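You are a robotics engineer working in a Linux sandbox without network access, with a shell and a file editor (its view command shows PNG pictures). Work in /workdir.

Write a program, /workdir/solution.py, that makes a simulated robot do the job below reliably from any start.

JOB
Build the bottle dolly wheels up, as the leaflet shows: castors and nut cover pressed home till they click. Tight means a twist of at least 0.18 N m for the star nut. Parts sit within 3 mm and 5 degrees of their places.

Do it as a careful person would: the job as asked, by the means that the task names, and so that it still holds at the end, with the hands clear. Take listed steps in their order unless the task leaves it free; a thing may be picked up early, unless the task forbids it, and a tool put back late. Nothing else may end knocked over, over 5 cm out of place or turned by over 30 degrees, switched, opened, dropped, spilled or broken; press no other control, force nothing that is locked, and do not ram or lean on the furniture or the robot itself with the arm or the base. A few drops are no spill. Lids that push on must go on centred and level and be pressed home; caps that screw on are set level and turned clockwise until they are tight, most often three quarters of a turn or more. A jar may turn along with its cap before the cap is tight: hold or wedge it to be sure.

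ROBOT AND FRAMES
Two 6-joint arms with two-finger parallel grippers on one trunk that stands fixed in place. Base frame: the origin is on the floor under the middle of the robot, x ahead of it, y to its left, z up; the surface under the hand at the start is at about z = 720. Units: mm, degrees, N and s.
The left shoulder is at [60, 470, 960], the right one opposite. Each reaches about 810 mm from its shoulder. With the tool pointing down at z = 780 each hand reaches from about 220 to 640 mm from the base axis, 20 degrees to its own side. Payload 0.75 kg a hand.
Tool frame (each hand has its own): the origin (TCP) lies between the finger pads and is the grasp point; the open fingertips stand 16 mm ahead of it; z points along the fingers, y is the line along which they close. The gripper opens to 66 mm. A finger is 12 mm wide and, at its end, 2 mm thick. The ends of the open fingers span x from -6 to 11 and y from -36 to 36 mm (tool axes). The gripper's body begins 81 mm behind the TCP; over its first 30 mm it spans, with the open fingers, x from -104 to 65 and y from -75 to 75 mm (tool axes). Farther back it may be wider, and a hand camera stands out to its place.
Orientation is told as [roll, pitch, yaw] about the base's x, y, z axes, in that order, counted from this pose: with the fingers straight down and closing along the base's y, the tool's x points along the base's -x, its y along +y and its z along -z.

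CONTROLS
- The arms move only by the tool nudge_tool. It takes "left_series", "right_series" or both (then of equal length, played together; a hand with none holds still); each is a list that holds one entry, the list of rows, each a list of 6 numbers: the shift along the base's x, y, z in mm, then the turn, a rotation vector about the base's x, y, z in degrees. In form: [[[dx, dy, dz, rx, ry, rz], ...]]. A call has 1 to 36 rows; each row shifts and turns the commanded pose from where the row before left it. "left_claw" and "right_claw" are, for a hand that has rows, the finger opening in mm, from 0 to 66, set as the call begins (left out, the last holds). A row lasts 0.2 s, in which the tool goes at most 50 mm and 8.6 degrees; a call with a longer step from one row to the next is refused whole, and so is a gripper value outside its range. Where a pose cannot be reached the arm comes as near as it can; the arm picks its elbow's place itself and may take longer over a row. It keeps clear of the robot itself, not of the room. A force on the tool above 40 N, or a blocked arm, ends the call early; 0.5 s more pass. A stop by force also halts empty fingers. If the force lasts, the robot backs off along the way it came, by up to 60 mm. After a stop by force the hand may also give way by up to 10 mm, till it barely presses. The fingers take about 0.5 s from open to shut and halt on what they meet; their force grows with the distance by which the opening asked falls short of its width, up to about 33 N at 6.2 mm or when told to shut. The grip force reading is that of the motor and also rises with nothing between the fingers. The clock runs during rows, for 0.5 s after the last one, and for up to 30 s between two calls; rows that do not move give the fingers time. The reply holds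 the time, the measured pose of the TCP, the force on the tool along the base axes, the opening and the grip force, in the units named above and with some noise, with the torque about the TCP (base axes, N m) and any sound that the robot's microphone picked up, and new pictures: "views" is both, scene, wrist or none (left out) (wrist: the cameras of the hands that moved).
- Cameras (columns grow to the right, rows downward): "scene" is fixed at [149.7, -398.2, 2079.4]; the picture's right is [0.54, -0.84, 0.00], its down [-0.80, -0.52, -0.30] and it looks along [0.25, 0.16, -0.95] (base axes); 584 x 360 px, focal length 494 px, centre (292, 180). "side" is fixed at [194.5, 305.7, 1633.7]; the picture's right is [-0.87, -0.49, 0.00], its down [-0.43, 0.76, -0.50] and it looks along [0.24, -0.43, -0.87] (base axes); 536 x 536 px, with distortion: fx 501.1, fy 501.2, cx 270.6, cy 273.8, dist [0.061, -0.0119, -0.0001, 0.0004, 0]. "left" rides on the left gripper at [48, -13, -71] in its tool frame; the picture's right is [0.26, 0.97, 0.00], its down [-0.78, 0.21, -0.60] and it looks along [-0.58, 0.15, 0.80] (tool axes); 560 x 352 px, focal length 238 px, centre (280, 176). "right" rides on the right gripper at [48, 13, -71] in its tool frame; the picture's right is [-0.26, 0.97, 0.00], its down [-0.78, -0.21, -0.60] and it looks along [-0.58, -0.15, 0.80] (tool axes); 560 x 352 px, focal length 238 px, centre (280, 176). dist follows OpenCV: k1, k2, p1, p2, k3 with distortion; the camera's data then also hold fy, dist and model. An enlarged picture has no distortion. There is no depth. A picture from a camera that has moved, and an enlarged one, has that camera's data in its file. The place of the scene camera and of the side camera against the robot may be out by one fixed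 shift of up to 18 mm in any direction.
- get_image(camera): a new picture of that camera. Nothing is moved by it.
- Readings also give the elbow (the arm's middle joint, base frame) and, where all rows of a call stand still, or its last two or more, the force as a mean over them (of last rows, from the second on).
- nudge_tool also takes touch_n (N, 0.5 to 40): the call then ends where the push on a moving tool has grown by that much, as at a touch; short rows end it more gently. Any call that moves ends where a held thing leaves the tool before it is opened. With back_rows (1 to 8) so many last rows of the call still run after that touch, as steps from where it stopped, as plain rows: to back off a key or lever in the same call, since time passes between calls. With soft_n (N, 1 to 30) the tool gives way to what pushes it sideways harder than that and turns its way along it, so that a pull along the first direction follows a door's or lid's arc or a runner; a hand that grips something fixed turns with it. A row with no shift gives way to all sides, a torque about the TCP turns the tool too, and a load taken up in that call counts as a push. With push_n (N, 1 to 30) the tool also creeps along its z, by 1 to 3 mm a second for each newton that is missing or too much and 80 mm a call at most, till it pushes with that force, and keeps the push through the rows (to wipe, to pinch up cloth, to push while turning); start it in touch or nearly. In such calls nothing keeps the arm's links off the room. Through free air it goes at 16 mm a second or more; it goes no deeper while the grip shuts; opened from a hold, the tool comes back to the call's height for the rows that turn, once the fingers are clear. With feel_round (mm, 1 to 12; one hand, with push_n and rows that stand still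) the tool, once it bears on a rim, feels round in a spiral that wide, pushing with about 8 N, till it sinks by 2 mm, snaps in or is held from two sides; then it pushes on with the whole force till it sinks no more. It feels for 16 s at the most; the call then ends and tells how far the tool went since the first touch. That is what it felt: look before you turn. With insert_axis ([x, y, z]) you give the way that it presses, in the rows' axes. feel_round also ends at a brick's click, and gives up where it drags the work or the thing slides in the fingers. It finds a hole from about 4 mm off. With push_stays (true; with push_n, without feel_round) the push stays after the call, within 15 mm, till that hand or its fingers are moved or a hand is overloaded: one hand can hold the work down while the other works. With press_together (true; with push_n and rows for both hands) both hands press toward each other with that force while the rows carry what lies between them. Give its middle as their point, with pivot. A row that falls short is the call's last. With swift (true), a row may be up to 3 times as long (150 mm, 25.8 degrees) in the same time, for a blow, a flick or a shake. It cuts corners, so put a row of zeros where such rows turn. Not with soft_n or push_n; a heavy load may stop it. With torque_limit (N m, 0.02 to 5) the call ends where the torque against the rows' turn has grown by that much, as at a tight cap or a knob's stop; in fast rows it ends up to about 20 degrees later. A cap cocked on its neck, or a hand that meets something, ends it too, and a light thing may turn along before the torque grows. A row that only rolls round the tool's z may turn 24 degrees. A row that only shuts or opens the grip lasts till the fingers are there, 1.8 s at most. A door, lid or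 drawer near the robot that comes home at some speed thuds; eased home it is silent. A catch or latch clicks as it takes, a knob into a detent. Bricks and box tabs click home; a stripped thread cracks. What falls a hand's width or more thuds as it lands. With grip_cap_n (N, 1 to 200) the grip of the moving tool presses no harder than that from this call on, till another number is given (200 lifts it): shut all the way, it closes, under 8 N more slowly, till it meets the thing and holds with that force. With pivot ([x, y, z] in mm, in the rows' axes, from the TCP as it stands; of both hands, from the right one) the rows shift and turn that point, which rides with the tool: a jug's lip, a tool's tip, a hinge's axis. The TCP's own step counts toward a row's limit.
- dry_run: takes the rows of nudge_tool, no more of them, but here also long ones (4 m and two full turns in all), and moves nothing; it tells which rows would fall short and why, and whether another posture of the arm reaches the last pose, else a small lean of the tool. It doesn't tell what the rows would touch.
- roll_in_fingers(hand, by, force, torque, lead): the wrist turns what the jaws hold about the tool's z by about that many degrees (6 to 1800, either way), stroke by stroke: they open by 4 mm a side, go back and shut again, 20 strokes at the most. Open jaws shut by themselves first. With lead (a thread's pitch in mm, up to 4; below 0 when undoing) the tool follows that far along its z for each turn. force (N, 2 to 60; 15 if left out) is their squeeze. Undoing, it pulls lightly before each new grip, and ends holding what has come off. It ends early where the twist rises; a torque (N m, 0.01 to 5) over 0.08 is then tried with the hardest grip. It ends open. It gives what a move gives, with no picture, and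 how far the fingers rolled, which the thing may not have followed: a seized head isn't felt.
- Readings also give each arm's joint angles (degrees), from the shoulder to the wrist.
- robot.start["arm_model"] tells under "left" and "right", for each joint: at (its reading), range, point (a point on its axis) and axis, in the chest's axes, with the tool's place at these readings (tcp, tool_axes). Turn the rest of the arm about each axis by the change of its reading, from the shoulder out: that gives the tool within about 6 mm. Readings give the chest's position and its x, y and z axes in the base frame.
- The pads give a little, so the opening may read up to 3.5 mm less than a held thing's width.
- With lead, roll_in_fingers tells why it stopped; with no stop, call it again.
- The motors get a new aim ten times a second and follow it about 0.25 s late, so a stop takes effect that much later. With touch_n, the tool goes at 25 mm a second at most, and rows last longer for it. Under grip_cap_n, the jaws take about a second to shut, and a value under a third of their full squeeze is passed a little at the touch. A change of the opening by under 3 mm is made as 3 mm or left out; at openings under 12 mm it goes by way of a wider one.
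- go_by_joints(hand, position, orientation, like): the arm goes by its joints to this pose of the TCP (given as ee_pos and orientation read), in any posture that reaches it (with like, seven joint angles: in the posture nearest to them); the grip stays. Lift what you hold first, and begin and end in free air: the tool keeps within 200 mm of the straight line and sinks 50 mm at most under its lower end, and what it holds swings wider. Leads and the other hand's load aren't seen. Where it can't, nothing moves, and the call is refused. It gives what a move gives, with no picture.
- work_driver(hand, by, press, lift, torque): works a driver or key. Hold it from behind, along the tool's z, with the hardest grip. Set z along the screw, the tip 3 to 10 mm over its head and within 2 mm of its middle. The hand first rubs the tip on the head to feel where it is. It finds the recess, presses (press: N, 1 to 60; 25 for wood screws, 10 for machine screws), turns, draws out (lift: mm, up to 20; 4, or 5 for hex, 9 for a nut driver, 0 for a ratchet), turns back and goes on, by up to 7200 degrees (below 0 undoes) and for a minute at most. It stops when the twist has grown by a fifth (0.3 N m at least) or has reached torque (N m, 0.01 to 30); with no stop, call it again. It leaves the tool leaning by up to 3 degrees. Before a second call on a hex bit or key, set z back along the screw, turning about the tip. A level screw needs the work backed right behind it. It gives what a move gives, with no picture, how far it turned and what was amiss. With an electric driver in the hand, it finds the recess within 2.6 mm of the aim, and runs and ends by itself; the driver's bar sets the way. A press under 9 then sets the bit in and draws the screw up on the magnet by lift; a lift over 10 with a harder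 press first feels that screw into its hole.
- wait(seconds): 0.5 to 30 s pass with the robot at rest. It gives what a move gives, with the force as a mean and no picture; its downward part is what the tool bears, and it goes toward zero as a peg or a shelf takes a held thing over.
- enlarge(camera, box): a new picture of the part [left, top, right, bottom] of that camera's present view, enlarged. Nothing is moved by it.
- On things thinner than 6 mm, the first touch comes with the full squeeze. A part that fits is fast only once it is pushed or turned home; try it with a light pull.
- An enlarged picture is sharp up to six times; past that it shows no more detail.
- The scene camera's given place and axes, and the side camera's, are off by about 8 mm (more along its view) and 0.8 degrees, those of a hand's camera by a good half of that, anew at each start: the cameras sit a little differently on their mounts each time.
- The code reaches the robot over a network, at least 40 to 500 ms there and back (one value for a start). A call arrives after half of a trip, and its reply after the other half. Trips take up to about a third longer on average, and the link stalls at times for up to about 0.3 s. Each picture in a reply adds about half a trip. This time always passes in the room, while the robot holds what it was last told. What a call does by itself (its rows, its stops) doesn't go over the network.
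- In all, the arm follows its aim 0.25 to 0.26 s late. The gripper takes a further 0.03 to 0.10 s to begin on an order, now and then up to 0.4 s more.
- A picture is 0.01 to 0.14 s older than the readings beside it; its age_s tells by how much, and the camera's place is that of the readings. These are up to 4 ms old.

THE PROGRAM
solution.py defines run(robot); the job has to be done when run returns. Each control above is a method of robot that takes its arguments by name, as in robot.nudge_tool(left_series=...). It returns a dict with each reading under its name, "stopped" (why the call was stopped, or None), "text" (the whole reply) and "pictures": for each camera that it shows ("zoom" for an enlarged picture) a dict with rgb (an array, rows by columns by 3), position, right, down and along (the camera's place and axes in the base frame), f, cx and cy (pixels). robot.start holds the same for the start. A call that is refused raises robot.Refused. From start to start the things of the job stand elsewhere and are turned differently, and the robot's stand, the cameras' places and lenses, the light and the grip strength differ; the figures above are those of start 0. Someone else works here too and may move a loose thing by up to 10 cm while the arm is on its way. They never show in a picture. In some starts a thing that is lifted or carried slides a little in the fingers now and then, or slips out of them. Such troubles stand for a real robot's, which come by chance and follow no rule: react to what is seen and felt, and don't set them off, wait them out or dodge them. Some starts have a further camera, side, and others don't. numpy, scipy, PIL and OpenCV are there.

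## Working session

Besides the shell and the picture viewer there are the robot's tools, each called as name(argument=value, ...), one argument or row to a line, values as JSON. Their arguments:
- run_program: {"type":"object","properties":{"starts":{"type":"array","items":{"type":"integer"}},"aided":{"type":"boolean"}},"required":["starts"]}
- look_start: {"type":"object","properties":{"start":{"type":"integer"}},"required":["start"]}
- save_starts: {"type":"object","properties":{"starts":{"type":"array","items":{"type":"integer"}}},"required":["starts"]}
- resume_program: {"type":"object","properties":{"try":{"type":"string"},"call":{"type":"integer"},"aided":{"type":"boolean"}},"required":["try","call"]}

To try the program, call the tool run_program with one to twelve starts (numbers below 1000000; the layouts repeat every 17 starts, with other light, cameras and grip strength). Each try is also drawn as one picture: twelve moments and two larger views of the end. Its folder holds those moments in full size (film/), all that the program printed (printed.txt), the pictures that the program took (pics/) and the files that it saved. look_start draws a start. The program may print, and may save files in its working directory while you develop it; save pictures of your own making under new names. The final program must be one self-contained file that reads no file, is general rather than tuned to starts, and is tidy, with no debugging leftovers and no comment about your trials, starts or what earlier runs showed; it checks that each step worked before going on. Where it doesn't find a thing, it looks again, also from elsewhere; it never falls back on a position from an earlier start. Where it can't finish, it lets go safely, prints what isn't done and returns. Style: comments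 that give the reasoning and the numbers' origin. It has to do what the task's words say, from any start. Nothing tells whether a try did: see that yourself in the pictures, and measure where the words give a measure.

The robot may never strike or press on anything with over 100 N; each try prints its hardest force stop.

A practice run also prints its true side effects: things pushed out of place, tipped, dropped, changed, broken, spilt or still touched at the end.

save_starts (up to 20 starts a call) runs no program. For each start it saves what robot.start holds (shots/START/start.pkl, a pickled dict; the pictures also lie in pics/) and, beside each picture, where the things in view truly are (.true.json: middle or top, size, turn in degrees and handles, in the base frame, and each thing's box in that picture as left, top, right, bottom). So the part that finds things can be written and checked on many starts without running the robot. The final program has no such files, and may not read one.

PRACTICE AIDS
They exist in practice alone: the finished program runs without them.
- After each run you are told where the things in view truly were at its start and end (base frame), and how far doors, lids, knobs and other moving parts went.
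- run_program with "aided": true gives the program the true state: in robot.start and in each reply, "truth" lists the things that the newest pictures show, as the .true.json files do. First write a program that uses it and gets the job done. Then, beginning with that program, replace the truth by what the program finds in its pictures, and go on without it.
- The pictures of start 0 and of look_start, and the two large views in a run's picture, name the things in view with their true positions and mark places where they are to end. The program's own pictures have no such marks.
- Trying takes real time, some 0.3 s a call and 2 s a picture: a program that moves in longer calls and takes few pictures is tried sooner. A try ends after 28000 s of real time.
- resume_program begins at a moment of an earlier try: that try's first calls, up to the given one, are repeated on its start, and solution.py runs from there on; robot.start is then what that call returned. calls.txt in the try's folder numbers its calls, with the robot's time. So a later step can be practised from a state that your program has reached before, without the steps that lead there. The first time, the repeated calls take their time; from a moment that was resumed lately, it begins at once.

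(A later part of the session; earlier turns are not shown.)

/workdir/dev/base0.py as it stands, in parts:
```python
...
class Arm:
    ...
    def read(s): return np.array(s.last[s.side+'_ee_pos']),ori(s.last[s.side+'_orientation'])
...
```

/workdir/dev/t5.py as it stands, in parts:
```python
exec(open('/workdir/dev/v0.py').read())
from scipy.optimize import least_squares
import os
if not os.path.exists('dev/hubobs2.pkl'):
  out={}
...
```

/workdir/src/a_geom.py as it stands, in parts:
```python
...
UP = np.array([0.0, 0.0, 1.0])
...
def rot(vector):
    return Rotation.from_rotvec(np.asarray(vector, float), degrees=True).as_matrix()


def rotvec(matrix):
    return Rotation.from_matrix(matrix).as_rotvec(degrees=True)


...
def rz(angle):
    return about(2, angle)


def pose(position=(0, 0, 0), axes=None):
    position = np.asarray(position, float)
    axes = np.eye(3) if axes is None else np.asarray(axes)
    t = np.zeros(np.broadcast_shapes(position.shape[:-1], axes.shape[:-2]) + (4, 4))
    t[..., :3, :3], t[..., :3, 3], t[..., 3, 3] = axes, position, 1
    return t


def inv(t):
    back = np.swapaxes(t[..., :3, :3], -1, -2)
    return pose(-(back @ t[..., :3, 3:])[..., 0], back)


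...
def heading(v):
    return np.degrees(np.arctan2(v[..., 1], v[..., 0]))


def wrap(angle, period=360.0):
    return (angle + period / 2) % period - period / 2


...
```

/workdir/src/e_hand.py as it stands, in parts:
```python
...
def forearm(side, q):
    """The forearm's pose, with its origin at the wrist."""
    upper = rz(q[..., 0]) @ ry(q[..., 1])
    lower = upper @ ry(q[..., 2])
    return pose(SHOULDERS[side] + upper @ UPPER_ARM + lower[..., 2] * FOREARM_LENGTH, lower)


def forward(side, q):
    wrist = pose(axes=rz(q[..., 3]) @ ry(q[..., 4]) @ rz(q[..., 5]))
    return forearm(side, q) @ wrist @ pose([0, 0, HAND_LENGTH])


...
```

```bash
cd /workdir; cat > dev/t6.py <<'E'
exec(open('/workdir/dev/v0.py').read())
from scipy.optimize import least_squares
D=pickle.load(open('dev/hubobs2.pkl','rb'))
def pred(x,side,Q,mount,M):
    s=np.array([sag(q) for q in Q]); lever=forward(side,Q)[:,:3,2]
    F=forearm(side,Q); ax_d=F[:,:3,2]; ax_e=(F[:,:3,:3]@rz(Q[:,3]))[:,:,1]
    ex=np.zeros((len(Q),6)); ex[:,1]=x[12]*(s[:,1]-1); ex[:,2]=x[13]*(s[:,2]-.4)
    tq=np.cross(lever,-UP); ex[:,3]=x[14]*(tq*ax_d).sum(1); ex[:,4]=x[15]*(tq*ax_e).sum(1)
    return forward(side,Q+x[:6]+ex)@mount@pose(x[6:9],rot(x[9:12]))@M
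def res(P,H,c=HUB.shape.centre):
    dp=P[:,:3,:3]@c+P[:,:3,3]-(H[:3]+c); r=rotvec(P[:,:3,:3]@rz(-(heading(P[:,:3,0])-wrap(heading(P[:,:3,0])-H[3],72))))
    return np.c_[dp,r]
def solve(O,flex,floor=(0.3,0.1)):
    side=O[0]['side'];Q=np.array([o['read'] for o in O]);M=np.array([o['M'] for o in O])
    W=np.array([np.linalg.cholesky(np.linalg.inv(np.linalg.inv(o['info'])+np.diag(np.repeat(floor,3)**2))).T for o in O])
    pr=np.r_[[2.5]*6,[5]*3,[.5]*3,flex]
    P0=pred(np.zeros(16),side,Q,O[0]['mount'],M); H0=np.r_[P0[:,:3,3].mean(0),heading(P0[0,:3,0])]
    f=lambda p:np.r_[(W@res(pred(p[:16],side,Q,O[0]['mount'],M),p[16:])[...,None]).ravel(),p[:16]/pr,(p[18]-720)/1]
    return least_squares(f,np.r_[np.zeros(16),H0]).x
for s,obs in D.items():
    for side in('right','left'):
        O=[o for o in obs if o['side']==side]; Q=np.array([o['read'] for o in O]);M=np.array([o['M'] for o in O])
        for flex in([1e-3]*4,[1,1,.5,.5]):
            p=solve(O,flex); r=res(pred(p[:16],side,Q,O[0]['mount'],M),p[16:])
            rng=np.random.default_rng(0); E=[]
            for k in range(8):
                i=rng.choice(24,9,replace=False); p2=solve([O[j] for j in i],flex); E.append(np.delete(res(pred(p2[:16],side,Q,O[0]['mount'],M),p2[16:]),i,0))
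            print(s,side,p[:16],'rms',np.sqrt((r**2).mean(0)),'held-out',np.sqrt((np.vstack(E)**2).mean(0)))
E
python dev/t6.py
```

```text
2 right [-0.45  0.68 -0.94 -3.5   1.52 -3.98  0.71 -6.08  1.65  0.39  0.28 -0.   -0.    0.    0.    0.  ] rms [0.21 0.34 0.35 0.24 0.29 0.1 ] held-out [0.3  0.5  0.44 0.34 0.32 0.15]
2 right [-1.03  0.6  -0.8  -3.46  1.44 -4.01  0.77 -8.08  3.36  0.28  0.26 -0.01  0.01  0.21  0.41  0.3 ] rms [0.18 0.41 0.37 0.18 0.23 0.09] held-out [0.38 0.54 0.51 0.28 0.26 0.13]
2 left [-0.85 -0.11 -0.33  0.52  1.52 -2.64  4.33 -1.16 -0.05 -0.2  -0.2  -0.33  0.   -0.    0.   -0.  ] rms [0.44 0.34 0.51 0.32 0.28 0.08] held-out [0.53 0.38 0.49 0.38 0.29 0.09]
2 left [-0.12 -0.17 -0.23  0.53  1.51 -2.62  4.39 -1.54  0.39 -0.22 -0.21 -0.34  0.17 -1.04  0.13  0.06] rms [0.38 0.34 0.53 0.32 0.26 0.08] held-out [0.7  0.42 0.6  0.37 0.29 0.1 ]
4 right [-1.42  0.72 -0.18 -0.87 -1.22 -2.99 -0.28  0.25 -2.77 -0.37  0.09 -0.08  0.    0.   -0.    0.  ] rms [0.43 0.48 0.55 0.4  0.4  0.09] held-out [0.44 0.62 0.61 0.46 0.4  0.09]
4 right [-0.46  0.69 -0.22 -0.89 -1.2  -2.97 -0.41  1.55 -4.01 -0.29  0.1  -0.07  0.06  0.01 -0.32 -0.14] rms [0.42 0.44 0.4  0.41 0.36 0.08] held-out [0.65 0.61 0.54 0.42 0.41 0.08]
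4 left [-1.19  0.13 -0.77  2.07  1.15 -2.96 -1.9  -0.81 -6.83 -0.09 -0.02 -0.14  0.   -0.    0.   -0.  ] rms [0.34 0.4  0.4  0.26 0.31 0.06] held-out [0.56 0.53 0.44 0.27 0.28 0.09]
4 left [-0.81  0.12 -0.74  2.05  1.14 -3.01 -2.14 -1.02 -6.54 -0.09  0.01 -0.12  0.09 -0.71  0.06 -0.02] rms [0.3  0.39 0.41 0.25 0.3  0.06] held-out [0.54 0.6  0.52 0.27 0.27 0.08]
13 right [-0.13  0.22 -0.5  -1.88  0.88  0.17  0.55  1.85 -0.09  0.17 -0.13 -0.1   0.    0.    0.    0.  ] rms [0.17 0.38 0.32 0.12 0.31 0.05] held-out [0.23 0.42 0.36 0.15 0.32 0.07]
13 right [-0.29  0.15 -0.39 -1.85  0.85  0.14  0.48  0.48  1.11  0.1  -0.13 -0.1   0.05 -0.01  0.28  0.25] rms [0.15 0.44 0.38 0.1  0.25 0.04] held-out [0.24 0.46 0.41 0.12 0.28 0.05]
13 left [-0.83 -0.02  0.08 -2.28  0.37 -1.92  5.52  6.38  1.93  0.02 -0.21 -0.31  0.   -0.   -0.   -0.  ] rms [0.34 0.36 0.51 0.11 0.16 0.04] held-out [0.51 0.39 0.58 0.11 0.17 0.05]
13 left [-0.87 -0.18  0.24 -2.27  0.36 -1.91  5.4   6.82  1.63  0.06 -0.2  -0.3   0.25 -0.32 -0.06 -0.04] rms [0.29 0.33 0.4  0.11 0.17 0.05] held-out [0.46 0.39 0.45 0.12 0.18 0.06]
```

```bash
cd /workdir; ls -la src dev; cat src/a_geom.py src/b_shape.py
```

```text
dev:
total 74888
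drwxr-xr-x 2 agent agent     4096 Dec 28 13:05 .
drwxr-xr-x 9 agent agent     4096 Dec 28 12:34 ..
-rw-r--r-- 1 agent agent     1598 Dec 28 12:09 base0.py
-rw-r--r-- 1 agent agent 26039911 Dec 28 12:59 castorobs.pkl
-rw-r--r-- 1 agent agent     3889 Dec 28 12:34 ex1.py
-rw-r--r-- 1 agent agent     7515 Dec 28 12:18 fit0.py
-rw-r--r-- 1 agent agent   174849 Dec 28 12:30 hubobs.pkl
-rw-r--r-- 1 agent agent   136508 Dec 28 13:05 hubobs2.pkl
-rw-r--r-- 1 agent agent     2390 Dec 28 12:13 kin0.py
-rw-r--r-- 1 agent agent      638 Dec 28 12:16 logmont.py
-rw-r--r-- 1 agent agent      626 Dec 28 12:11 mont.py
-rw-r--r-- 1 agent agent     1204 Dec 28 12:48 plan.py
-rw-r--r-- 1 agent agent     1179 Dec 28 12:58 t1.py
-rw-r--r-- 1 agent agent      612 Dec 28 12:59 t2.py
-rw-r--r-- 1 agent agent     2278 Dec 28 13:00 t3.py
-rw-r--r-- 1 agent agent      667 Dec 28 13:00 t4.py
-rw-r--r-- 1 agent agent     1186 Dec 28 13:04 t5.py
-rw-r--r-- 1 agent agent     1907 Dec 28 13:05 t6.py
-rw-r--r-- 1 agent agent 50257599 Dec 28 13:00 trayobs.pkl
-rw-r--r-- 1 agent agent     3243 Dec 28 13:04 v0.py

src:
total 56
drwxr-xr-x 2 agent agent  4096 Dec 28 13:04 .
drwxr-xr-x 9 agent agent  4096 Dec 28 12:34 ..
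-rw-r--r-- 1 agent agent  3166 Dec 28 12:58 a_geom.py
-rw-r--r-- 1 agent agent  6794 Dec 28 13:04 b_shape.py
-rw-r--r-- 1 agent agent  6592 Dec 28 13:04 c_parts.py
-rw-r--r-- 1 agent agent 12553 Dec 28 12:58 d_vision.py
-rw-r--r-- 1 agent agent 11019 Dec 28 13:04 e_hand.py
import functools
import itertools

import cv2
import numpy as np
from scipy.spatial import ConvexHull
from scipy.spatial.transform import Rotation

# ---------------------------------------------------------------------------------------------
# Geometry. Poses are 4 x 4 matrices, lengths mm, angles degrees.
# ---------------------------------------------------------------------------------------------

UP = np.array([0.0, 0.0, 1.0])
DOWN_AXES = np.diag([-1.0, 1.0, -1.0])  # the tool's axes at orientation [0, 0, 0]


def unit(v):
    v = np.asarray(v, float)
    return v / np.maximum(np.linalg.norm(v, axis=-1, keepdims=True), 1e-12)


def rot(vector):
    return Rotation.from_rotvec(np.asarray(vector, float), degrees=True).as_matrix()


def rotvec(matrix):
    return Rotation.from_matrix(matrix).as_rotvec(degrees=True)


def about(axis, angle):
    """Rotation about the x, y or z axis (0, 1, 2); the angle may be an array."""
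    angle = np.radians(np.asarray(angle, float))
    i, j = (axis + 1) % 3, (axis + 2) % 3
    m = np.zeros(angle.shape + (3, 3))
    m[..., axis, axis] = 1
    m[..., i, i] = m[..., j, j] = np.cos(angle)
    m[..., j, i] = np.sin(angle)
    m[..., i, j] = -np.sin(angle)
    return m


def rx(angle):
    return about(0, angle)


def ry(angle):
    return about(1, angle)


def rz(angle):
    return about(2, angle)


def pose(position=(0, 0, 0), axes=None):
    position = np.asarray(position, float)
    axes = np.eye(3) if axes is None else np.asarray(axes)
    t = np.zeros(np.broadcast_shapes(position.shape[:-1], axes.shape[:-2]) + (4, 4))
    t[..., :3, :3], t[..., :3, 3], t[..., 3, 3] = axes, position, 1
    return t


def inv(t):
    back = np.swapaxes(t[..., :3, :3], -1, -2)
    return pose(-(back @ t[..., :3, 3:])[..., 0], back)


def place(t, points):
    return np.asarray(points, float) @ t[:3, :3].T + t[:3, 3]


def shifted(t, shift):
    return pose(shift) @ t


def turned(t, vector, centre):
    """The pose t, turned by a rotation vector about a point."""
    return pose(centre, rot(vector)) @ pose(-np.asarray(centre, float)) @ t


def heading(v):
    return np.degrees(np.arctan2(v[..., 1], v[..., 0]))


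def wrap(angle, period=360.0):
    return (angle + period / 2) % period - period / 2


def angle_between(a, b):
    return np.degrees(np.arccos(np.clip(np.sum(unit(a) * unit(b), -1), -1, 1)))


def swing(a, b):
    """The smallest rotation vector that takes direction a to direction b."""
    return unit(np.cross(a, b)) * angle_between(a, b)


def circle(radius, centre=(0, 0), start=0.0, end=360.0, step=10.0):
    a = np.radians(np.linspace(start, end, int(np.ceil(abs(end - start) / step)) + 1))
    return np.stack([np.cos(a), np.sin(a)], 1) * radius + centre


def prism(outline, low, high):
    return np.vstack([np.c_[outline, np.full(len(outline), float(z))] for z in (low, high)])


def lathe(profile, centre=(0, 0), step=10.0):
    """Corners of a body of revolution about z from its (radius, height) pairs."""
    return np.vstack([prism(circle(r, centre, step=step)[:-1], z, z) for r, z in profile])


def box(x, y, z):
    return np.array(list(itertools.product(x, y, z)), float)


# ---------------------------------------------------------------------------------------------
# Shapes: unions of convex solids, with samples along the edges that a picture can show.
# ---------------------------------------------------------------------------------------------

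PAINTS = ('yellow', 'blue', 'brown', 'dark', 'tyre', 'grey')


class Shape:
    """A part's model. Each solid is (corners, colour); each hole is the
    (centre, radius, normal) of a round rim in one of its faces."""

    def __init__(self, solids, holes=(), spacing=1.5):
        self.corners, self.planes, self.colours, self._sketches = [], [], [], {}
        edges, skin = [], []
        for corners, colour in solids:
            hull = ConvexHull(np.unique(np.round(corners, 6), axis=0))
            self.corners.append(hull.points[hull.vertices])
            self.planes.append(np.unique(np.round(hull.equations, 5), axis=0))
            self.colours.append(colour)
            edges += self._hull_edges(hull)
            skin.append(self._hull_skin(hull, 2 * spacing))
        for centre, radius, normal in holes:
            normal = np.array(normal, float)
            axes = rot(swing(UP, normal)) if normal[2] > -0.99 else rx(180)
            rim = np.c_[circle(radius), np.zeros(37)] @ axes.T + centre
            edges += [(a, b, normal, normal, True) for a, b in zip(rim, rim[1:])]
        self._sample_edges(edges, spacing)
        self.skin, self.skin_normals = (np.vstack(c) for c in zip(*skin))
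        self.skin_colours = np.repeat(self.colours, [len(s[0]) for s in skin])
        outer = self.depth(self.skin + 0.2 * self.skin_normals) < 0
        self.skin, self.skin_normals = self.skin[outer], self.skin_normals[outer]
        self.skin_colours = self.skin_colours[outer]
        every = np.vstack(self.corners)
        self.hull = every[ConvexHull(every).vertices]
        self.centre = (every.min(0) + every.max(0)) / 2
        self.radius = np.linalg.norm(every - self.centre, axis=1).max()

    @staticmethod
    def _hull_edges(hull):
        """Edges as (end, end, normal, normal, sharp). A soft edge shows only as an outline."""
        found = []
        for face, others in enumerate(hull.neighbors):
            for opposite, other in enumerate(others):
                n1, n2 = hull.equations[face, :3], hull.equations[other, :3]
                if other > face and n1 @ n2 < 0.9999:
                    a, b = hull.points[np.delete(hull.simplices[face], opposite)]
                    found.append((a, b, n1, n2, n1 @ n2 < 0.8))
        return found

    @staticmethod
    def _hull_skin(hull, spacing):
        """Points spread evenly over the surface, with their normals."""
        a, b, c = np.moveaxis(hull.points[hull.simplices], 1, 0)
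        area = np.cumsum(np.linalg.norm(np.cross(b - a, c - a), axis=1) / 2)
        k = np.arange(int(area[-1] / spacing ** 2) + 1) + 0.5
        face = np.searchsorted(area, k / len(k) * area[-1])
        u, v = np.sqrt(k * 0.7548776662 % 1)[:, None], (k * 0.5698402910 % 1)[:, None]
        return a[face] * (1 - u) + (b[face] * (1 - v) + c[face] * v) * u, hull.equations[face, :3]

    def _sample_edges(self, edges, spacing):
        a, b, n1, n2, sharp = (np.array(c) for c in zip(*edges))
        length = np.linalg.norm(b - a, axis=1)
        count = np.maximum(1, np.round(length / spacing).astype(int))
        e = np.repeat(np.arange(len(a)), count)
        part = np.concatenate([(np.arange(n) + 0.5) / n for n in count])[:, None]
        points = a[e] + (b - a)[e] * part
        # Drop what is buried, and seams where two solids are flush: there, material fills half
        # of a small ring round the edge.
        across = np.cross(unit(b - a), n1)[e]
        ring = circle(0.3, start=15, end=345, step=30)
        filled = sum(self.depth(points + u * n1[e] + v * across) > 0 for u, v in ring)
        keep = (filled < len(ring)) & ~(sharp[e] & (filled == len(ring) // 2) & (n1 != n2).any(1)[e])
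        e = e[keep]
        self.points, self.tangents = points[keep], unit(b - a)[e]
        self.normals, self.sharp = np.stack([n1[e], n2[e]]), sharp[e]
        self.lengths = (length / count)[e]

    def depth(self, points):
        """How far each point lies inside the shape (below 0: about how far outside)."""
        return np.max([-(points @ p[:, :3].T + p[:, 3]).max(1) for p in self.planes], 0)

    def hides(self, eye, points, swell=-0.15):
        """Whether the shape, grown by swell, lies between the eye and each point."""
        hidden = np.zeros(len(points), bool)
        rays = eye - points
        for corners, planes in zip(self.corners, self.planes):
            middle = corners.mean(0)
            size = np.linalg.norm(corners - middle, axis=1).max() + max(swell, 0)
            off = np.linalg.norm(np.cross(middle - points, unit(rays)), axis=1)
            near = np.flatnonzero(~hidden & (off < size))
            height = points[near] @ planes[:, :3].T + planes[:, 3] - swell
            slope = rays[near] @ planes[:, :3].T
            cut = -height / np.where(np.abs(slope) < 1e-9, 1e-9, slope)
            enters = np.where(slope < -1e-9, cut, 0).max(1, initial=0)
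            leaves = np.where(slope >= -1e-9, cut, 1).min(1, initial=1)
            hidden[near] = enters < leaves
        return hidden

    def visible_edges(self, eye):
        front = np.sum(self.normals * unit(eye - self.points), 2) > 0.02
        seen = np.flatnonzero(np.where(self.sharp, front.any(0), front[0] != front[1]))
        return seen[~self.hides(eye, self.points[seen])]

    def visible_skin(self, eye):
        seen = np.flatnonzero(np.sum(self.skin_normals * unit(eye - self.skin), 1) > 0.25)
        return seen[~self.hides(eye, self.skin[seen])]

    def sketch(self, eye):
        """A few edge and skin samples that show from about this direction, with the skin samples'
        paints and weights. They are kept, since a search asks for the same directions again."""
        key = tuple(np.round(unit(eye - self.centre) * 6).astype(int))
        if key not in self._sketches:
            eye = self.centre + unit(key) * np.linalg.norm(eye - self.centre)
            edges, skin = self.visible_edges(eye), self.visible_skin(eye)
            groups = [skin[self.skin_colours[skin] == paint] for paint in PAINTS]
            groups = [thinned(g, min(24, int(2 * len(g) ** 0.5))) for g in groups]
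            paints = np.repeat(np.arange(len(PAINTS)), [len(g) for g in groups])
            self._sketches[key] = (thinned(edges, 90), np.concatenate(groups), paints,
                                   np.full(len(paints), 1 / max(len(paints), 1)))
        return self._sketches[key]


def thinned(items, count):
    return items[np.linspace(0, len(items) - 1, min(count, len(items))).astype(int)]
```

```bash
cd /workdir; cat src/c_parts.py src/d_vision.py
```

```text
# ---------------------------------------------------------------------------------------------
# The parts, with dimensions measured from close pictures. Each has its origin at the bottom, on
# its axis, and z up as it sits in the finished dolly.
# ---------------------------------------------------------------------------------------------

TABLE = 720.0  # as the task gives it; the hub's sightings refine it
TRAY_FLOOR = 4.0
ARM_RADIUS, SOCKET_X, DOLLY_RADIUS = 88.4, 49.0, 152.4
DECK = 27.0  # the height of the hub's boss and of the mounted arms
STEM = 18.0


def hub_solids():
    rim, half_slot = 62.0, 15.7
    solids = [lathe([(rim, 0), (rim, 5.2)], step=6), lathe([(16.9, 5.2), (16.9, 26.8)]),
              lathe([(6.5, 26.8), (6.5, 51)], step=15)]
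    corner = np.degrees(np.arcsin(half_slot / rim))
    wedge = np.vstack([circle(rim, start=corner, end=72 - corner, step=6),
                       circle(half_slot / np.sin(np.radians(36)), start=36, end=36)])
    for k in range(5):
        solids += [prism(wedge, 5.2, 26.6) @ rz(72 * k).T,
                   lathe([(3.95, 5.2), (3.95, 24.6)], (42.2, 0), step=20) @ rz(72 * k).T]
    return [(s, 'grey') for s in solids], []


def arm_solids():
    outline = np.vstack([circle(15, (SOCKET_X, 0), -90, 90), [(-64, 15), (-64, -15)]])
    return ([(prism(outline, 5.2, DECK), 'blue'), (lathe([(15, 0), (15, 5.2)], (SOCKET_X, 0)), 'blue')],
            [((-46.2, 0, DECK), 4.4, UP), ((SOCKET_X, 0, DECK), 5.5, UP)])


def plate_solids():
    return ([(lathe([(52, 0), (52, 4)], step=6), 'grey'), (lathe([(18.7, 4), (18.7, 15)]), 'grey')],
            [((0, 0, 15), 7.2, UP)])


def nut_solids():
    point = np.array([(0, 0), (14.9, 8.6), (22.3, 2), (22.3, -2), (14.9, -8.6)])
    solids = [lathe([(23, 0), (23, 2)]), lathe([(6.5, 14.5), (6.5, 21)], step=15)]
    solids += [prism(point, 2, 14.5) @ rz(60 * k).T for k in range(6)]
    return [(s, 'dark') for s in solids], []


def cover_solids():
    return [(lathe([(14, 0), (14, 10.5)]), 'yellow')], []


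def castor_solids():
    """The wheel trails towards +x and its axle lies along y."""
    ear = np.vstack([circle(10.6, (7.7, 49), 0, 180, 15), [(-12.4, 24), (13, 24)]])
    tread = [(16.8 + 3.2 * np.cos(a), side * (5.9 + 3.2 * np.sin(a)))
             for a in np.radians([0, 22, 45, 68, 90]) for side in (1, -1)]
    sideways = [(prism(ear, 11.1, 13.9), 'dark'), (prism(ear, -11.1, -13.9), 'dark'),
                (lathe(tread, (9.9, 52)), 'tyre'), (lathe([(13.4, -9.4), (13.4, 9.4)], (9.9, 52)), 'yellow')]
    solids = [(corners @ rx(90).T, paint) for corners, paint in sideways]
    solids += [(lathe([(4.4, 0), (5.4, 1.5), (5.4, STEM)], step=20), 'steel'),
               (lathe([(12.9, STEM), (12.9, 24)], step=15), 'steel'),
               (box((-12.4, 13), (-11.1, 11.1), (24, 27)), 'dark')]
    return solids, [((9.9, side * 13.9, 52), 3, (0, side, 0)) for side in (1, -1)]


def tray_solids():
    solids = [box((-155.5, 155.5), (-103.5, 103.5), (0, TRAY_FLOOR))]
    for side in (1, -1):
        solids += [box((side * 155.5, side * 153.5), (-103.5, 103.5), (TRAY_FLOOR, 11)),
                   box((-153.5, 153.5), (side * 103.5, side * 101.5), (TRAY_FLOOR, 11))]
    return [(s, 'brown') for s in solids], []


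def rack_solids():
    """The tray that also holds the block with the castors' holes."""
    holes = [(34.7, -62), (34.7, 0), (34.7, 62), (106.5, -31), (106.5, 31)]
    return (tray_solids()[0] + [(box((9.4, 134.4), (-97.3, 97.3), (TRAY_FLOOR, 24)), 'wood')],
            [((x, y, 24), 6, UP) for x, y in holes])


class Kind:
    """A kind of thing: its model, how often it repeats in a turn about z (0: it is round), and
    the turns in which it may lie, the usual ones first and then those after a fall."""

    def __init__(self, name, model, spacing, repeats, usual, fallen=()):
        self.name, self.model, self.repeats = name, model, repeats
        self.shape = Shape(*model, spacing=spacing)
        self.usual, self.fallen = list(usual), list(fallen)

    def resting(self, turns, floor):
        return [pose([0, 0, floor - (self.shape.hull @ r[2]).min()], r) for r in turns]

    def nearest_twin(self, where, like):
        """Of the poses that look the same as this one, the one nearest to another."""
        turn = heading((where[:3, :3].T @ like[:3, :3])[:, 0])
        return where @ pose(axes=rz(turn - wrap(turn, 360 / self.repeats) if self.repeats else turn))


def yawed(step, leans=(np.eye(3),), span=360):
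    return [rz(a) @ lean for a in np.arange(0, span, step) for lean in leans]


HUB = Kind('hub', hub_solids(), 1.5, 5, yawed(8, span=72))
ARM = Kind('arm', arm_solids(), 1.5, 1, yawed(6), yawed(6, [rx(90), rx(-90), rx(180)]))
PLATE = Kind('clamp plate', plate_solids(), 1.5, 0, [np.eye(3)], [rx(180)] + yawed(30, [rx(162), rx(10)]))
NUT = Kind('star nut', nut_solids(), 1.0, 6, yawed(12, span=60), yawed(30, [rx(158), rx(90)]))
COVER = Kind('nut cover', cover_solids(), 1.0, 0, [np.eye(3)], yawed(20, [rx(90)], 180))
CASTOR = Kind('castor', castor_solids(), 1.0, 1,
              yawed(15) + yawed(15, [ry(t) @ rz(r) for t in (70, 90, 110) for r in range(0, 360, 30)]))
TRAY = Kind('arm tray', tray_solids(), 4.0, 2, yawed(4, span=180))
RACK = Kind('castor tray', rack_solids(), 4.0, 1, yawed(4))


def assembly(members):
    """One shape from (kind, pose) pairs."""
    solids = [(place(at, corners), paint) for kind, at in members for corners, paint in kind.model[0]]
    holes = [(place(at, centre), radius, at[:3, :3] @ normal)
             for kind, at in members for centre, radius, normal in kind.model[1]]
    return Shape(solids, holes, spacing=2.0)


# The gripper in its tool frame, from the task's figures and from pictures of it. A finger is a
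# wedge whose inner face, at y = 0, leans outward behind the pad.
FINGER_CORNERS = np.vstack([box((-6, 6), (0, 2), (16,)), box((-11, 12), (0, 9), (-2,)),
                            box((-22, 25), (3, 24), (-40,)), box((-28, 33), (4, 27), (-52, -66)),
                            box((-24, 28), (4, 27), (-80,))])
FINGERS = [Shape([(FINGER_CORNERS * [1, side, 1], 'dark')], spacing=2.5) for side in (1, -1)]
PALM = Shape([(box((-37, 37), (-79, 79), (-108, -78)), 'dark'),    # the fingers' rail
              (box((-40, 40), (-32, 32), (-235, -108)), 'dark'),   # the wrist
              (box((-113, -40), (-29, 29), (-153, -106)), 'dark'),  # the bracket behind
              (box((37, 69), (-26, 26), (-97, -70)), 'dark')],     # the camera
             spacing=6.0)
FOREARM = Shape([(box((-40, 40), (-40, 40), (-330, 30)), 'dark')], spacing=10.0)


# ---------------------------------------------------------------------------------------------
# Vision: parts are found by matching their models' edges and colours to a picture.
# ---------------------------------------------------------------------------------------------

def ramp(value, low, high):
    return np.clip((value - low) / (high - low), 0, 1)


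def camera_pose(data):
    u, _, v = np.linalg.svd(np.array([data['right'], data['down'], data['along']]).T)
    return pose(data['position'], u @ v)


def sample(image, pixels):
    pixels = pixels.astype(np.float32)
    return cv2.remap(image, pixels[..., 0], pixels[..., 1], cv2.INTER_LINEAR,
                     borderMode=cv2.BORDER_REPLICATE)


class Picture:
    """An undistorted picture, its camera's pose, and the (shape, pose) pairs that may be in
    the way of what is looked for."""

    def __init__(self, data, camera, blockers=()):
        self.rgb, self.pose, self.blockers = data['rgb'], camera, list(blockers)
        self.f, self.centre = data['f'], np.array([data['cx'], data['cy']]) - 0.5
        self.size = np.array(self.rgb.shape[1::-1])
        # On a log scale an edge is as strong in shade as in sunlight.
        self.log = cv2.GaussianBlur(np.log(self.rgb.astype(np.float32) + 25), (0, 0), 0.8)

    def colours(self):
        """For each paint, how well each pixel suits it. The ranges overlap generously, for the
        light's colour and strength vary."""
        r, g, b = np.moveaxis(cv2.GaussianBlur(self.rgb.astype(np.float32) + 8, (0, 0), 0.8), 2, 0)
        warmth, light = (r - b) / (r + b), (r + g + b) / 3
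        neutral = ramp(warmth, 0.30, 0.20) * ramp(warmth, -0.22, -0.12)
        return {'yellow': ramp(warmth, 0.42, 0.58) * ramp(r, 70, 110),
                'blue': ramp(warmth, -0.10, -0.22) * ramp((b - g) / (b + g), 0.02, 0.07),
                'brown': ramp(warmth, 0.12, 0.22) * ramp(warmth, 0.62, 0.50),
                'dark': ramp(light, 115, 80) * ramp(np.abs(warmth), 0.36, 0.24),
                'tyre': neutral * ramp(light, 45, 70) * ramp(light, 190, 150),
                'grey': neutral * ramp(light, 60, 95)}

    def project(self, points):
        v = (points - self.pose[:3, 3]) @ self.pose[:3, :3]
        return v[..., :2] / np.maximum(v[..., 2:], 1e-3) * self.f + self.centre

    def shows(self, points):
        """Which of the points are in the frame and not hidden."""
        pixels = self.project(points)
        free = ((pixels > 3) & (pixels < self.size - 4)).all(1)
        for shape, where in self.blockers:
            back = inv(where)
            free[free] = ~shape.hides(place(back, self.pose[:3, 3]), place(back, points[free]), 0.8)
        return free

    def scale(self, point):
        """Pixels per mm at a point."""
        return self.f / max((point - self.pose[:3, 3]) @ self.pose[:3, 2], 1)


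def offset(a, b, centre):
    """Shift and turn, about the body's point centre, that take pose b to pose a."""
    return np.r_[place(a, centre) - place(b, centre), rotvec(a[:3, :3] @ b[:3, :3].T)]


def moved(t, step, centre):
    return shifted(turned(t, step[3:], place(t, centre)), step[:3])


class Sighting:
    """A fitted pose. edges and colour are the shares of the visible edges and surface that the
    picture bears out, seen is the share of the edges that were in view, and information is the
    inverse covariance of the pose that the picture alone gives."""

    def __init__(self, where, edges=0.0, colour=0.0, seen=0.0, information=None):
        self.pose, self.edges, self.colour, self.seen = where, edges, colour, seen
        self.information = information

    @property
    def score(self):
        return (2 * self.edges + self.colour) / 3


def edge_evidence(picture, shape, where, reach):
    """Searches across each visible model edge for steps in brightness. Returns the places of
    the steps (pixels), their strengths (0 to 1), how a change of pose moves each edge, each
    sample's length in pixels, and the share of the edges in view."""
    index = shape.visible_edges(place(inv(where), picture.pose[:3, 3]))
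    free = picture.shows(place(where, shape.points[index]))
    seen = shape.lengths[index][free].sum() / max(shape.lengths[index].sum(), 1e-9)
    index = index[free]
    if len(index) < 12:
        return None
    points = place(where, shape.points[index])
    pixels = picture.project(points)
    along = (picture.project(points + 0.1 * shape.tangents[index] @ where[:3, :3].T) - pixels) * 10
    lengths, along = np.linalg.norm(along, axis=1) * shape.lengths[index], unit(along)
    across = along[:, ::-1] * [1, -1]
    steps = np.arange(-reach - 2, reach + 3)
    line = pixels[:, None] + steps[:, None] * across[:, None]
    profile = sum(sample(picture.log, line + k * along[:, None]) for k in (-1.5, 0, 1.5)) / 3
    slope = np.linalg.norm(profile[:, 2:] - profile[:, :-2], axis=2) / 2
    a, b, c = slope[:, :-2], slope[:, 1:-1], slope[:, 2:]
    peak = (b > a) & (b >= c)
    places = steps[2:-2] + peak * 0.5 * (a - c) / np.minimum(a - 2 * b + c, -1e-9)
    strengths = peak * b ** 2 / (b ** 2 + 0.03 ** 2)  # 0.03 a pixel is well over the grain
    v = place(inv(picture.pose), points)
    pull = np.c_[across, -np.sum(across * v[:, :2], 1) / v[:, 2]] * picture.f / v[:, 2:]
    pull = pull @ picture.pose[:3, :3].T
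    jacobian = np.c_[pull, np.radians(np.cross(points - place(where, shape.centre), pull))]
    return places, strengths, jacobian, lengths, seen


def colour_match(picture, shape, where):
    index = shape.visible_skin(place(inv(where), picture.pose[:3, 3]))
    index = index[picture.shows(place(where, shape.skin[index]))]
    pixels = picture.project(place(where, shape.skin[index]))
    shares, weights = [0.0], [1e-3]
    for paint, suits in picture.colours.items():
        own = pixels[shape.skin_colours[index] == paint]
        if len(own):
            shares.append(sample(suits, own[None]).mean())
            weights.append(len(own) ** 0.5)  # small patches tell as much as they can
    return np.average(shares, weights=weights)


def fit(picture, shape, where, spread, prior=None, capture=4.0):
    """Fits a pose to the picture's edges, from at most about capture mm off. The edges pull
    first from afar and then from ever nearer. spread is the doubt about the prior pose: six
    standard deviations along and about the base's axes, or a covariance."""
    prior = where if prior is None else prior
    spread = np.asarray(spread, float)
    stiffness = np.diag(spread ** -2) if spread.ndim == 1 else np.linalg.inv(spread)
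    widest = np.clip(capture * picture.scale(place(where, shape.centre)) / 1.5, 1.5, 14)
    for width in np.geomspace(widest, 1.0, 2 + int(np.log(widest) / np.log(1.7))):
        evidence = edge_evidence(picture, shape, where, int(2.5 * width + 2))
        if evidence is None:
            return Sighting(where)
        places, strengths, jacobian, lengths, seen = evidence
        pull_back, step = stiffness @ offset(prior, where, shape.centre), np.zeros(6)
        for _ in range(6):
            votes = strengths * np.exp(-0.5 * ((places - (jacobian @ step)[:, None]) / width) ** 2)
            total = votes.sum(1)
            # Errors along an edge go together: count one measurement for every 20 pixels.
            weights = total / (total + 0.3) * lengths / 20 / (0.7 * width) ** 2
            information = jacobian.T @ (jacobian * weights[:, None])
            targets = np.sum(votes * places, 1) / (total + 1e-9)
            step = np.linalg.solve(information + stiffness, jacobian.T @ (weights * targets) + pull_back)
        where = moved(where, step, shape.centre)
    support = (strengths * np.exp(-0.5 * ((places - (jacobian @ step)[:, None]) / 1.2) ** 2)).max(1)
    return Sighting(where, np.average(support, weights=lengths), colour_match(picture, shape, where),
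                    seen, information)


def plan_features(picture, centre, height, half, grain):
    """The picture as seen on a level plane at this height, in cells of grain mm: eight layers
    for edges by their direction, then one for each paint."""
    ticks = np.arange(-half, half + 1) * grain
    grid = np.stack([*np.meshgrid(ticks + centre[0], ticks + centre[1], indexing='ij'),
                     np.full((len(ticks),) * 2, height)], -1)
    pixels = picture.project(grid)
    blur = max(0.3, 0.4 * grain * picture.scale(np.r_[centre[:2], height]))
    plan = sample(cv2.GaussianBlur(picture.log, (0, 0), blur), pixels)
    gx, gy = cv2.Sobel(plan, -1, 0, 1) / 8, cv2.Sobel(plan, -1, 1, 0) / 8
    energy = np.sum(gx * gx + gy * gy, 2) + 0.04 ** 2
    c, s = np.sum(gx * gx - gy * gy, 2) / energy, np.sum(2 * gx * gy, 2) / energy
    edges = [np.maximum(c * np.cos(a) + s * np.sin(a), 0) ** 2 for a in np.arange(8) * np.pi / 4]
    edges = np.array([cv2.GaussianBlur(cv2.dilate(e.astype(np.float32), None), (0, 0), 0.8) for e in edges])
    paints = [sample(cv2.GaussianBlur(p, (0, 0), blur), pixels) for p in picture.colours.values()]
    # Print and clutter have edges in all directions, so only the excess in one direction counts.
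    layers = np.concatenate([1.5 * (edges - 0.7 * edges.mean(0)), paints]).astype(np.float32)
    coarse = grid[::4, ::4]
    free = picture.shows(coarse.reshape(-1, 3)).reshape(coarse.shape[:2])
    hidden = ~np.kron(free, np.ones((4, 4), bool))[:len(ticks), :len(ticks)]
    layers[:8, hidden], layers[8:, hidden] = 0.15, 0.3
    return layers


def template(picture, shape, where, height, grain):
    """The layers, cells (from the shape's centre) and weights at which plan_features should be
    high when the shape has this pose."""
    eye, middle = picture.pose[:3, 3], place(where, shape.centre)
    edges, skin, paints, weights = shape.sketch(place(inv(where), eye))

    def on_plane(points):
        points = place(where, points)
        return (eye + (points - eye) * (height - eye[2]) / (points[:, 2:] - eye[2]) - middle)[:, :2]

    spots = on_plane(shape.points[edges])
    ways = heading(on_plane(shape.points[edges] + 0.1 * shape.tangents[edges]) - spots) + 90
    layers = np.r_[np.round(ways / 22.5) % 8, 8 + paints].astype(int)
    cells = np.round(np.vstack([spots, on_plane(shape.skin[skin])]) / grain).astype(int)
    return layers, cells, np.r_[np.full(len(edges), 0.6 / len(edges)), 0.4 * weights].astype(np.float32)


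def sweep(picture, shape, stances, centre, reach, count):
    """Tries each stance (a pose, of which the turn and height count) at every place within
    reach of centre, and returns the count best as (score, pose)."""
    grain = np.clip(shape.radius / 22, 1.0, 2.5)
    height = np.mean([place(s, shape.centre)[2] for s in stances])
    # One template serves for a tile so small that the view's direction changes by 10 degrees.
    distance = np.linalg.norm(picture.pose[:3, 3] - [*centre[:2], height])
    tiles = int(np.ceil(reach / (0.18 * distance)))
    span = int(np.ceil(reach / tiles / grain / 2)) * 2
    rim = int(2.2 * shape.radius / grain)
    half = span + rim
    i, j = (a.ravel() for a in np.meshgrid(*[np.arange(-span, span + 1, 2 if reach > 15 else 1)] * 2))
    found = []
    for tile in itertools.product((np.arange(tiles) * 2 + 1 - tiles) * reach / tiles, repeat=2):
        middle = np.r_[np.asarray(centre[:2]) + tile, height]
        corners = middle + box((-span * grain, 0, span * grain), (-span * grain, 0, span * grain), (0,))
        if not picture.shows(corners).any():
            continue
        layers, side = plan_features(picture, middle, height, half, grain).ravel(), 2 * half + 1
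        best, which, poses = np.full(len(i), -1.0), np.zeros(len(i), int), []
        for k, stance in enumerate(stances):
            poses.append(shifted(stance, [*(middle - place(stance, shape.centre))[:2], 0]))
            kinds, cells, weights = template(picture, shape, poses[-1], height, grain)
            cells = np.clip(cells, -rim, rim) + half
            scores = layers[(i * side + j)[:, None] + ((kinds * side + cells[:, 0]) * side + cells[:, 1])] @ weights
            top = scores.argmax()
            found.append((scores[top], shifted(poses[k], [i[top] * grain, j[top] * grain, 0])))
            which[scores > best], best = k, np.maximum(best, scores)
        for _ in range(count):
            top = best.argmax()
            found.append((best[top], shifted(poses[which[top]], [i[top] * grain, j[top] * grain, 0])))
            best[np.hypot(i - i[top], j - j[top]) * grain < 14] = -1
    return sorted(found, key=lambda f: -f[0])
```

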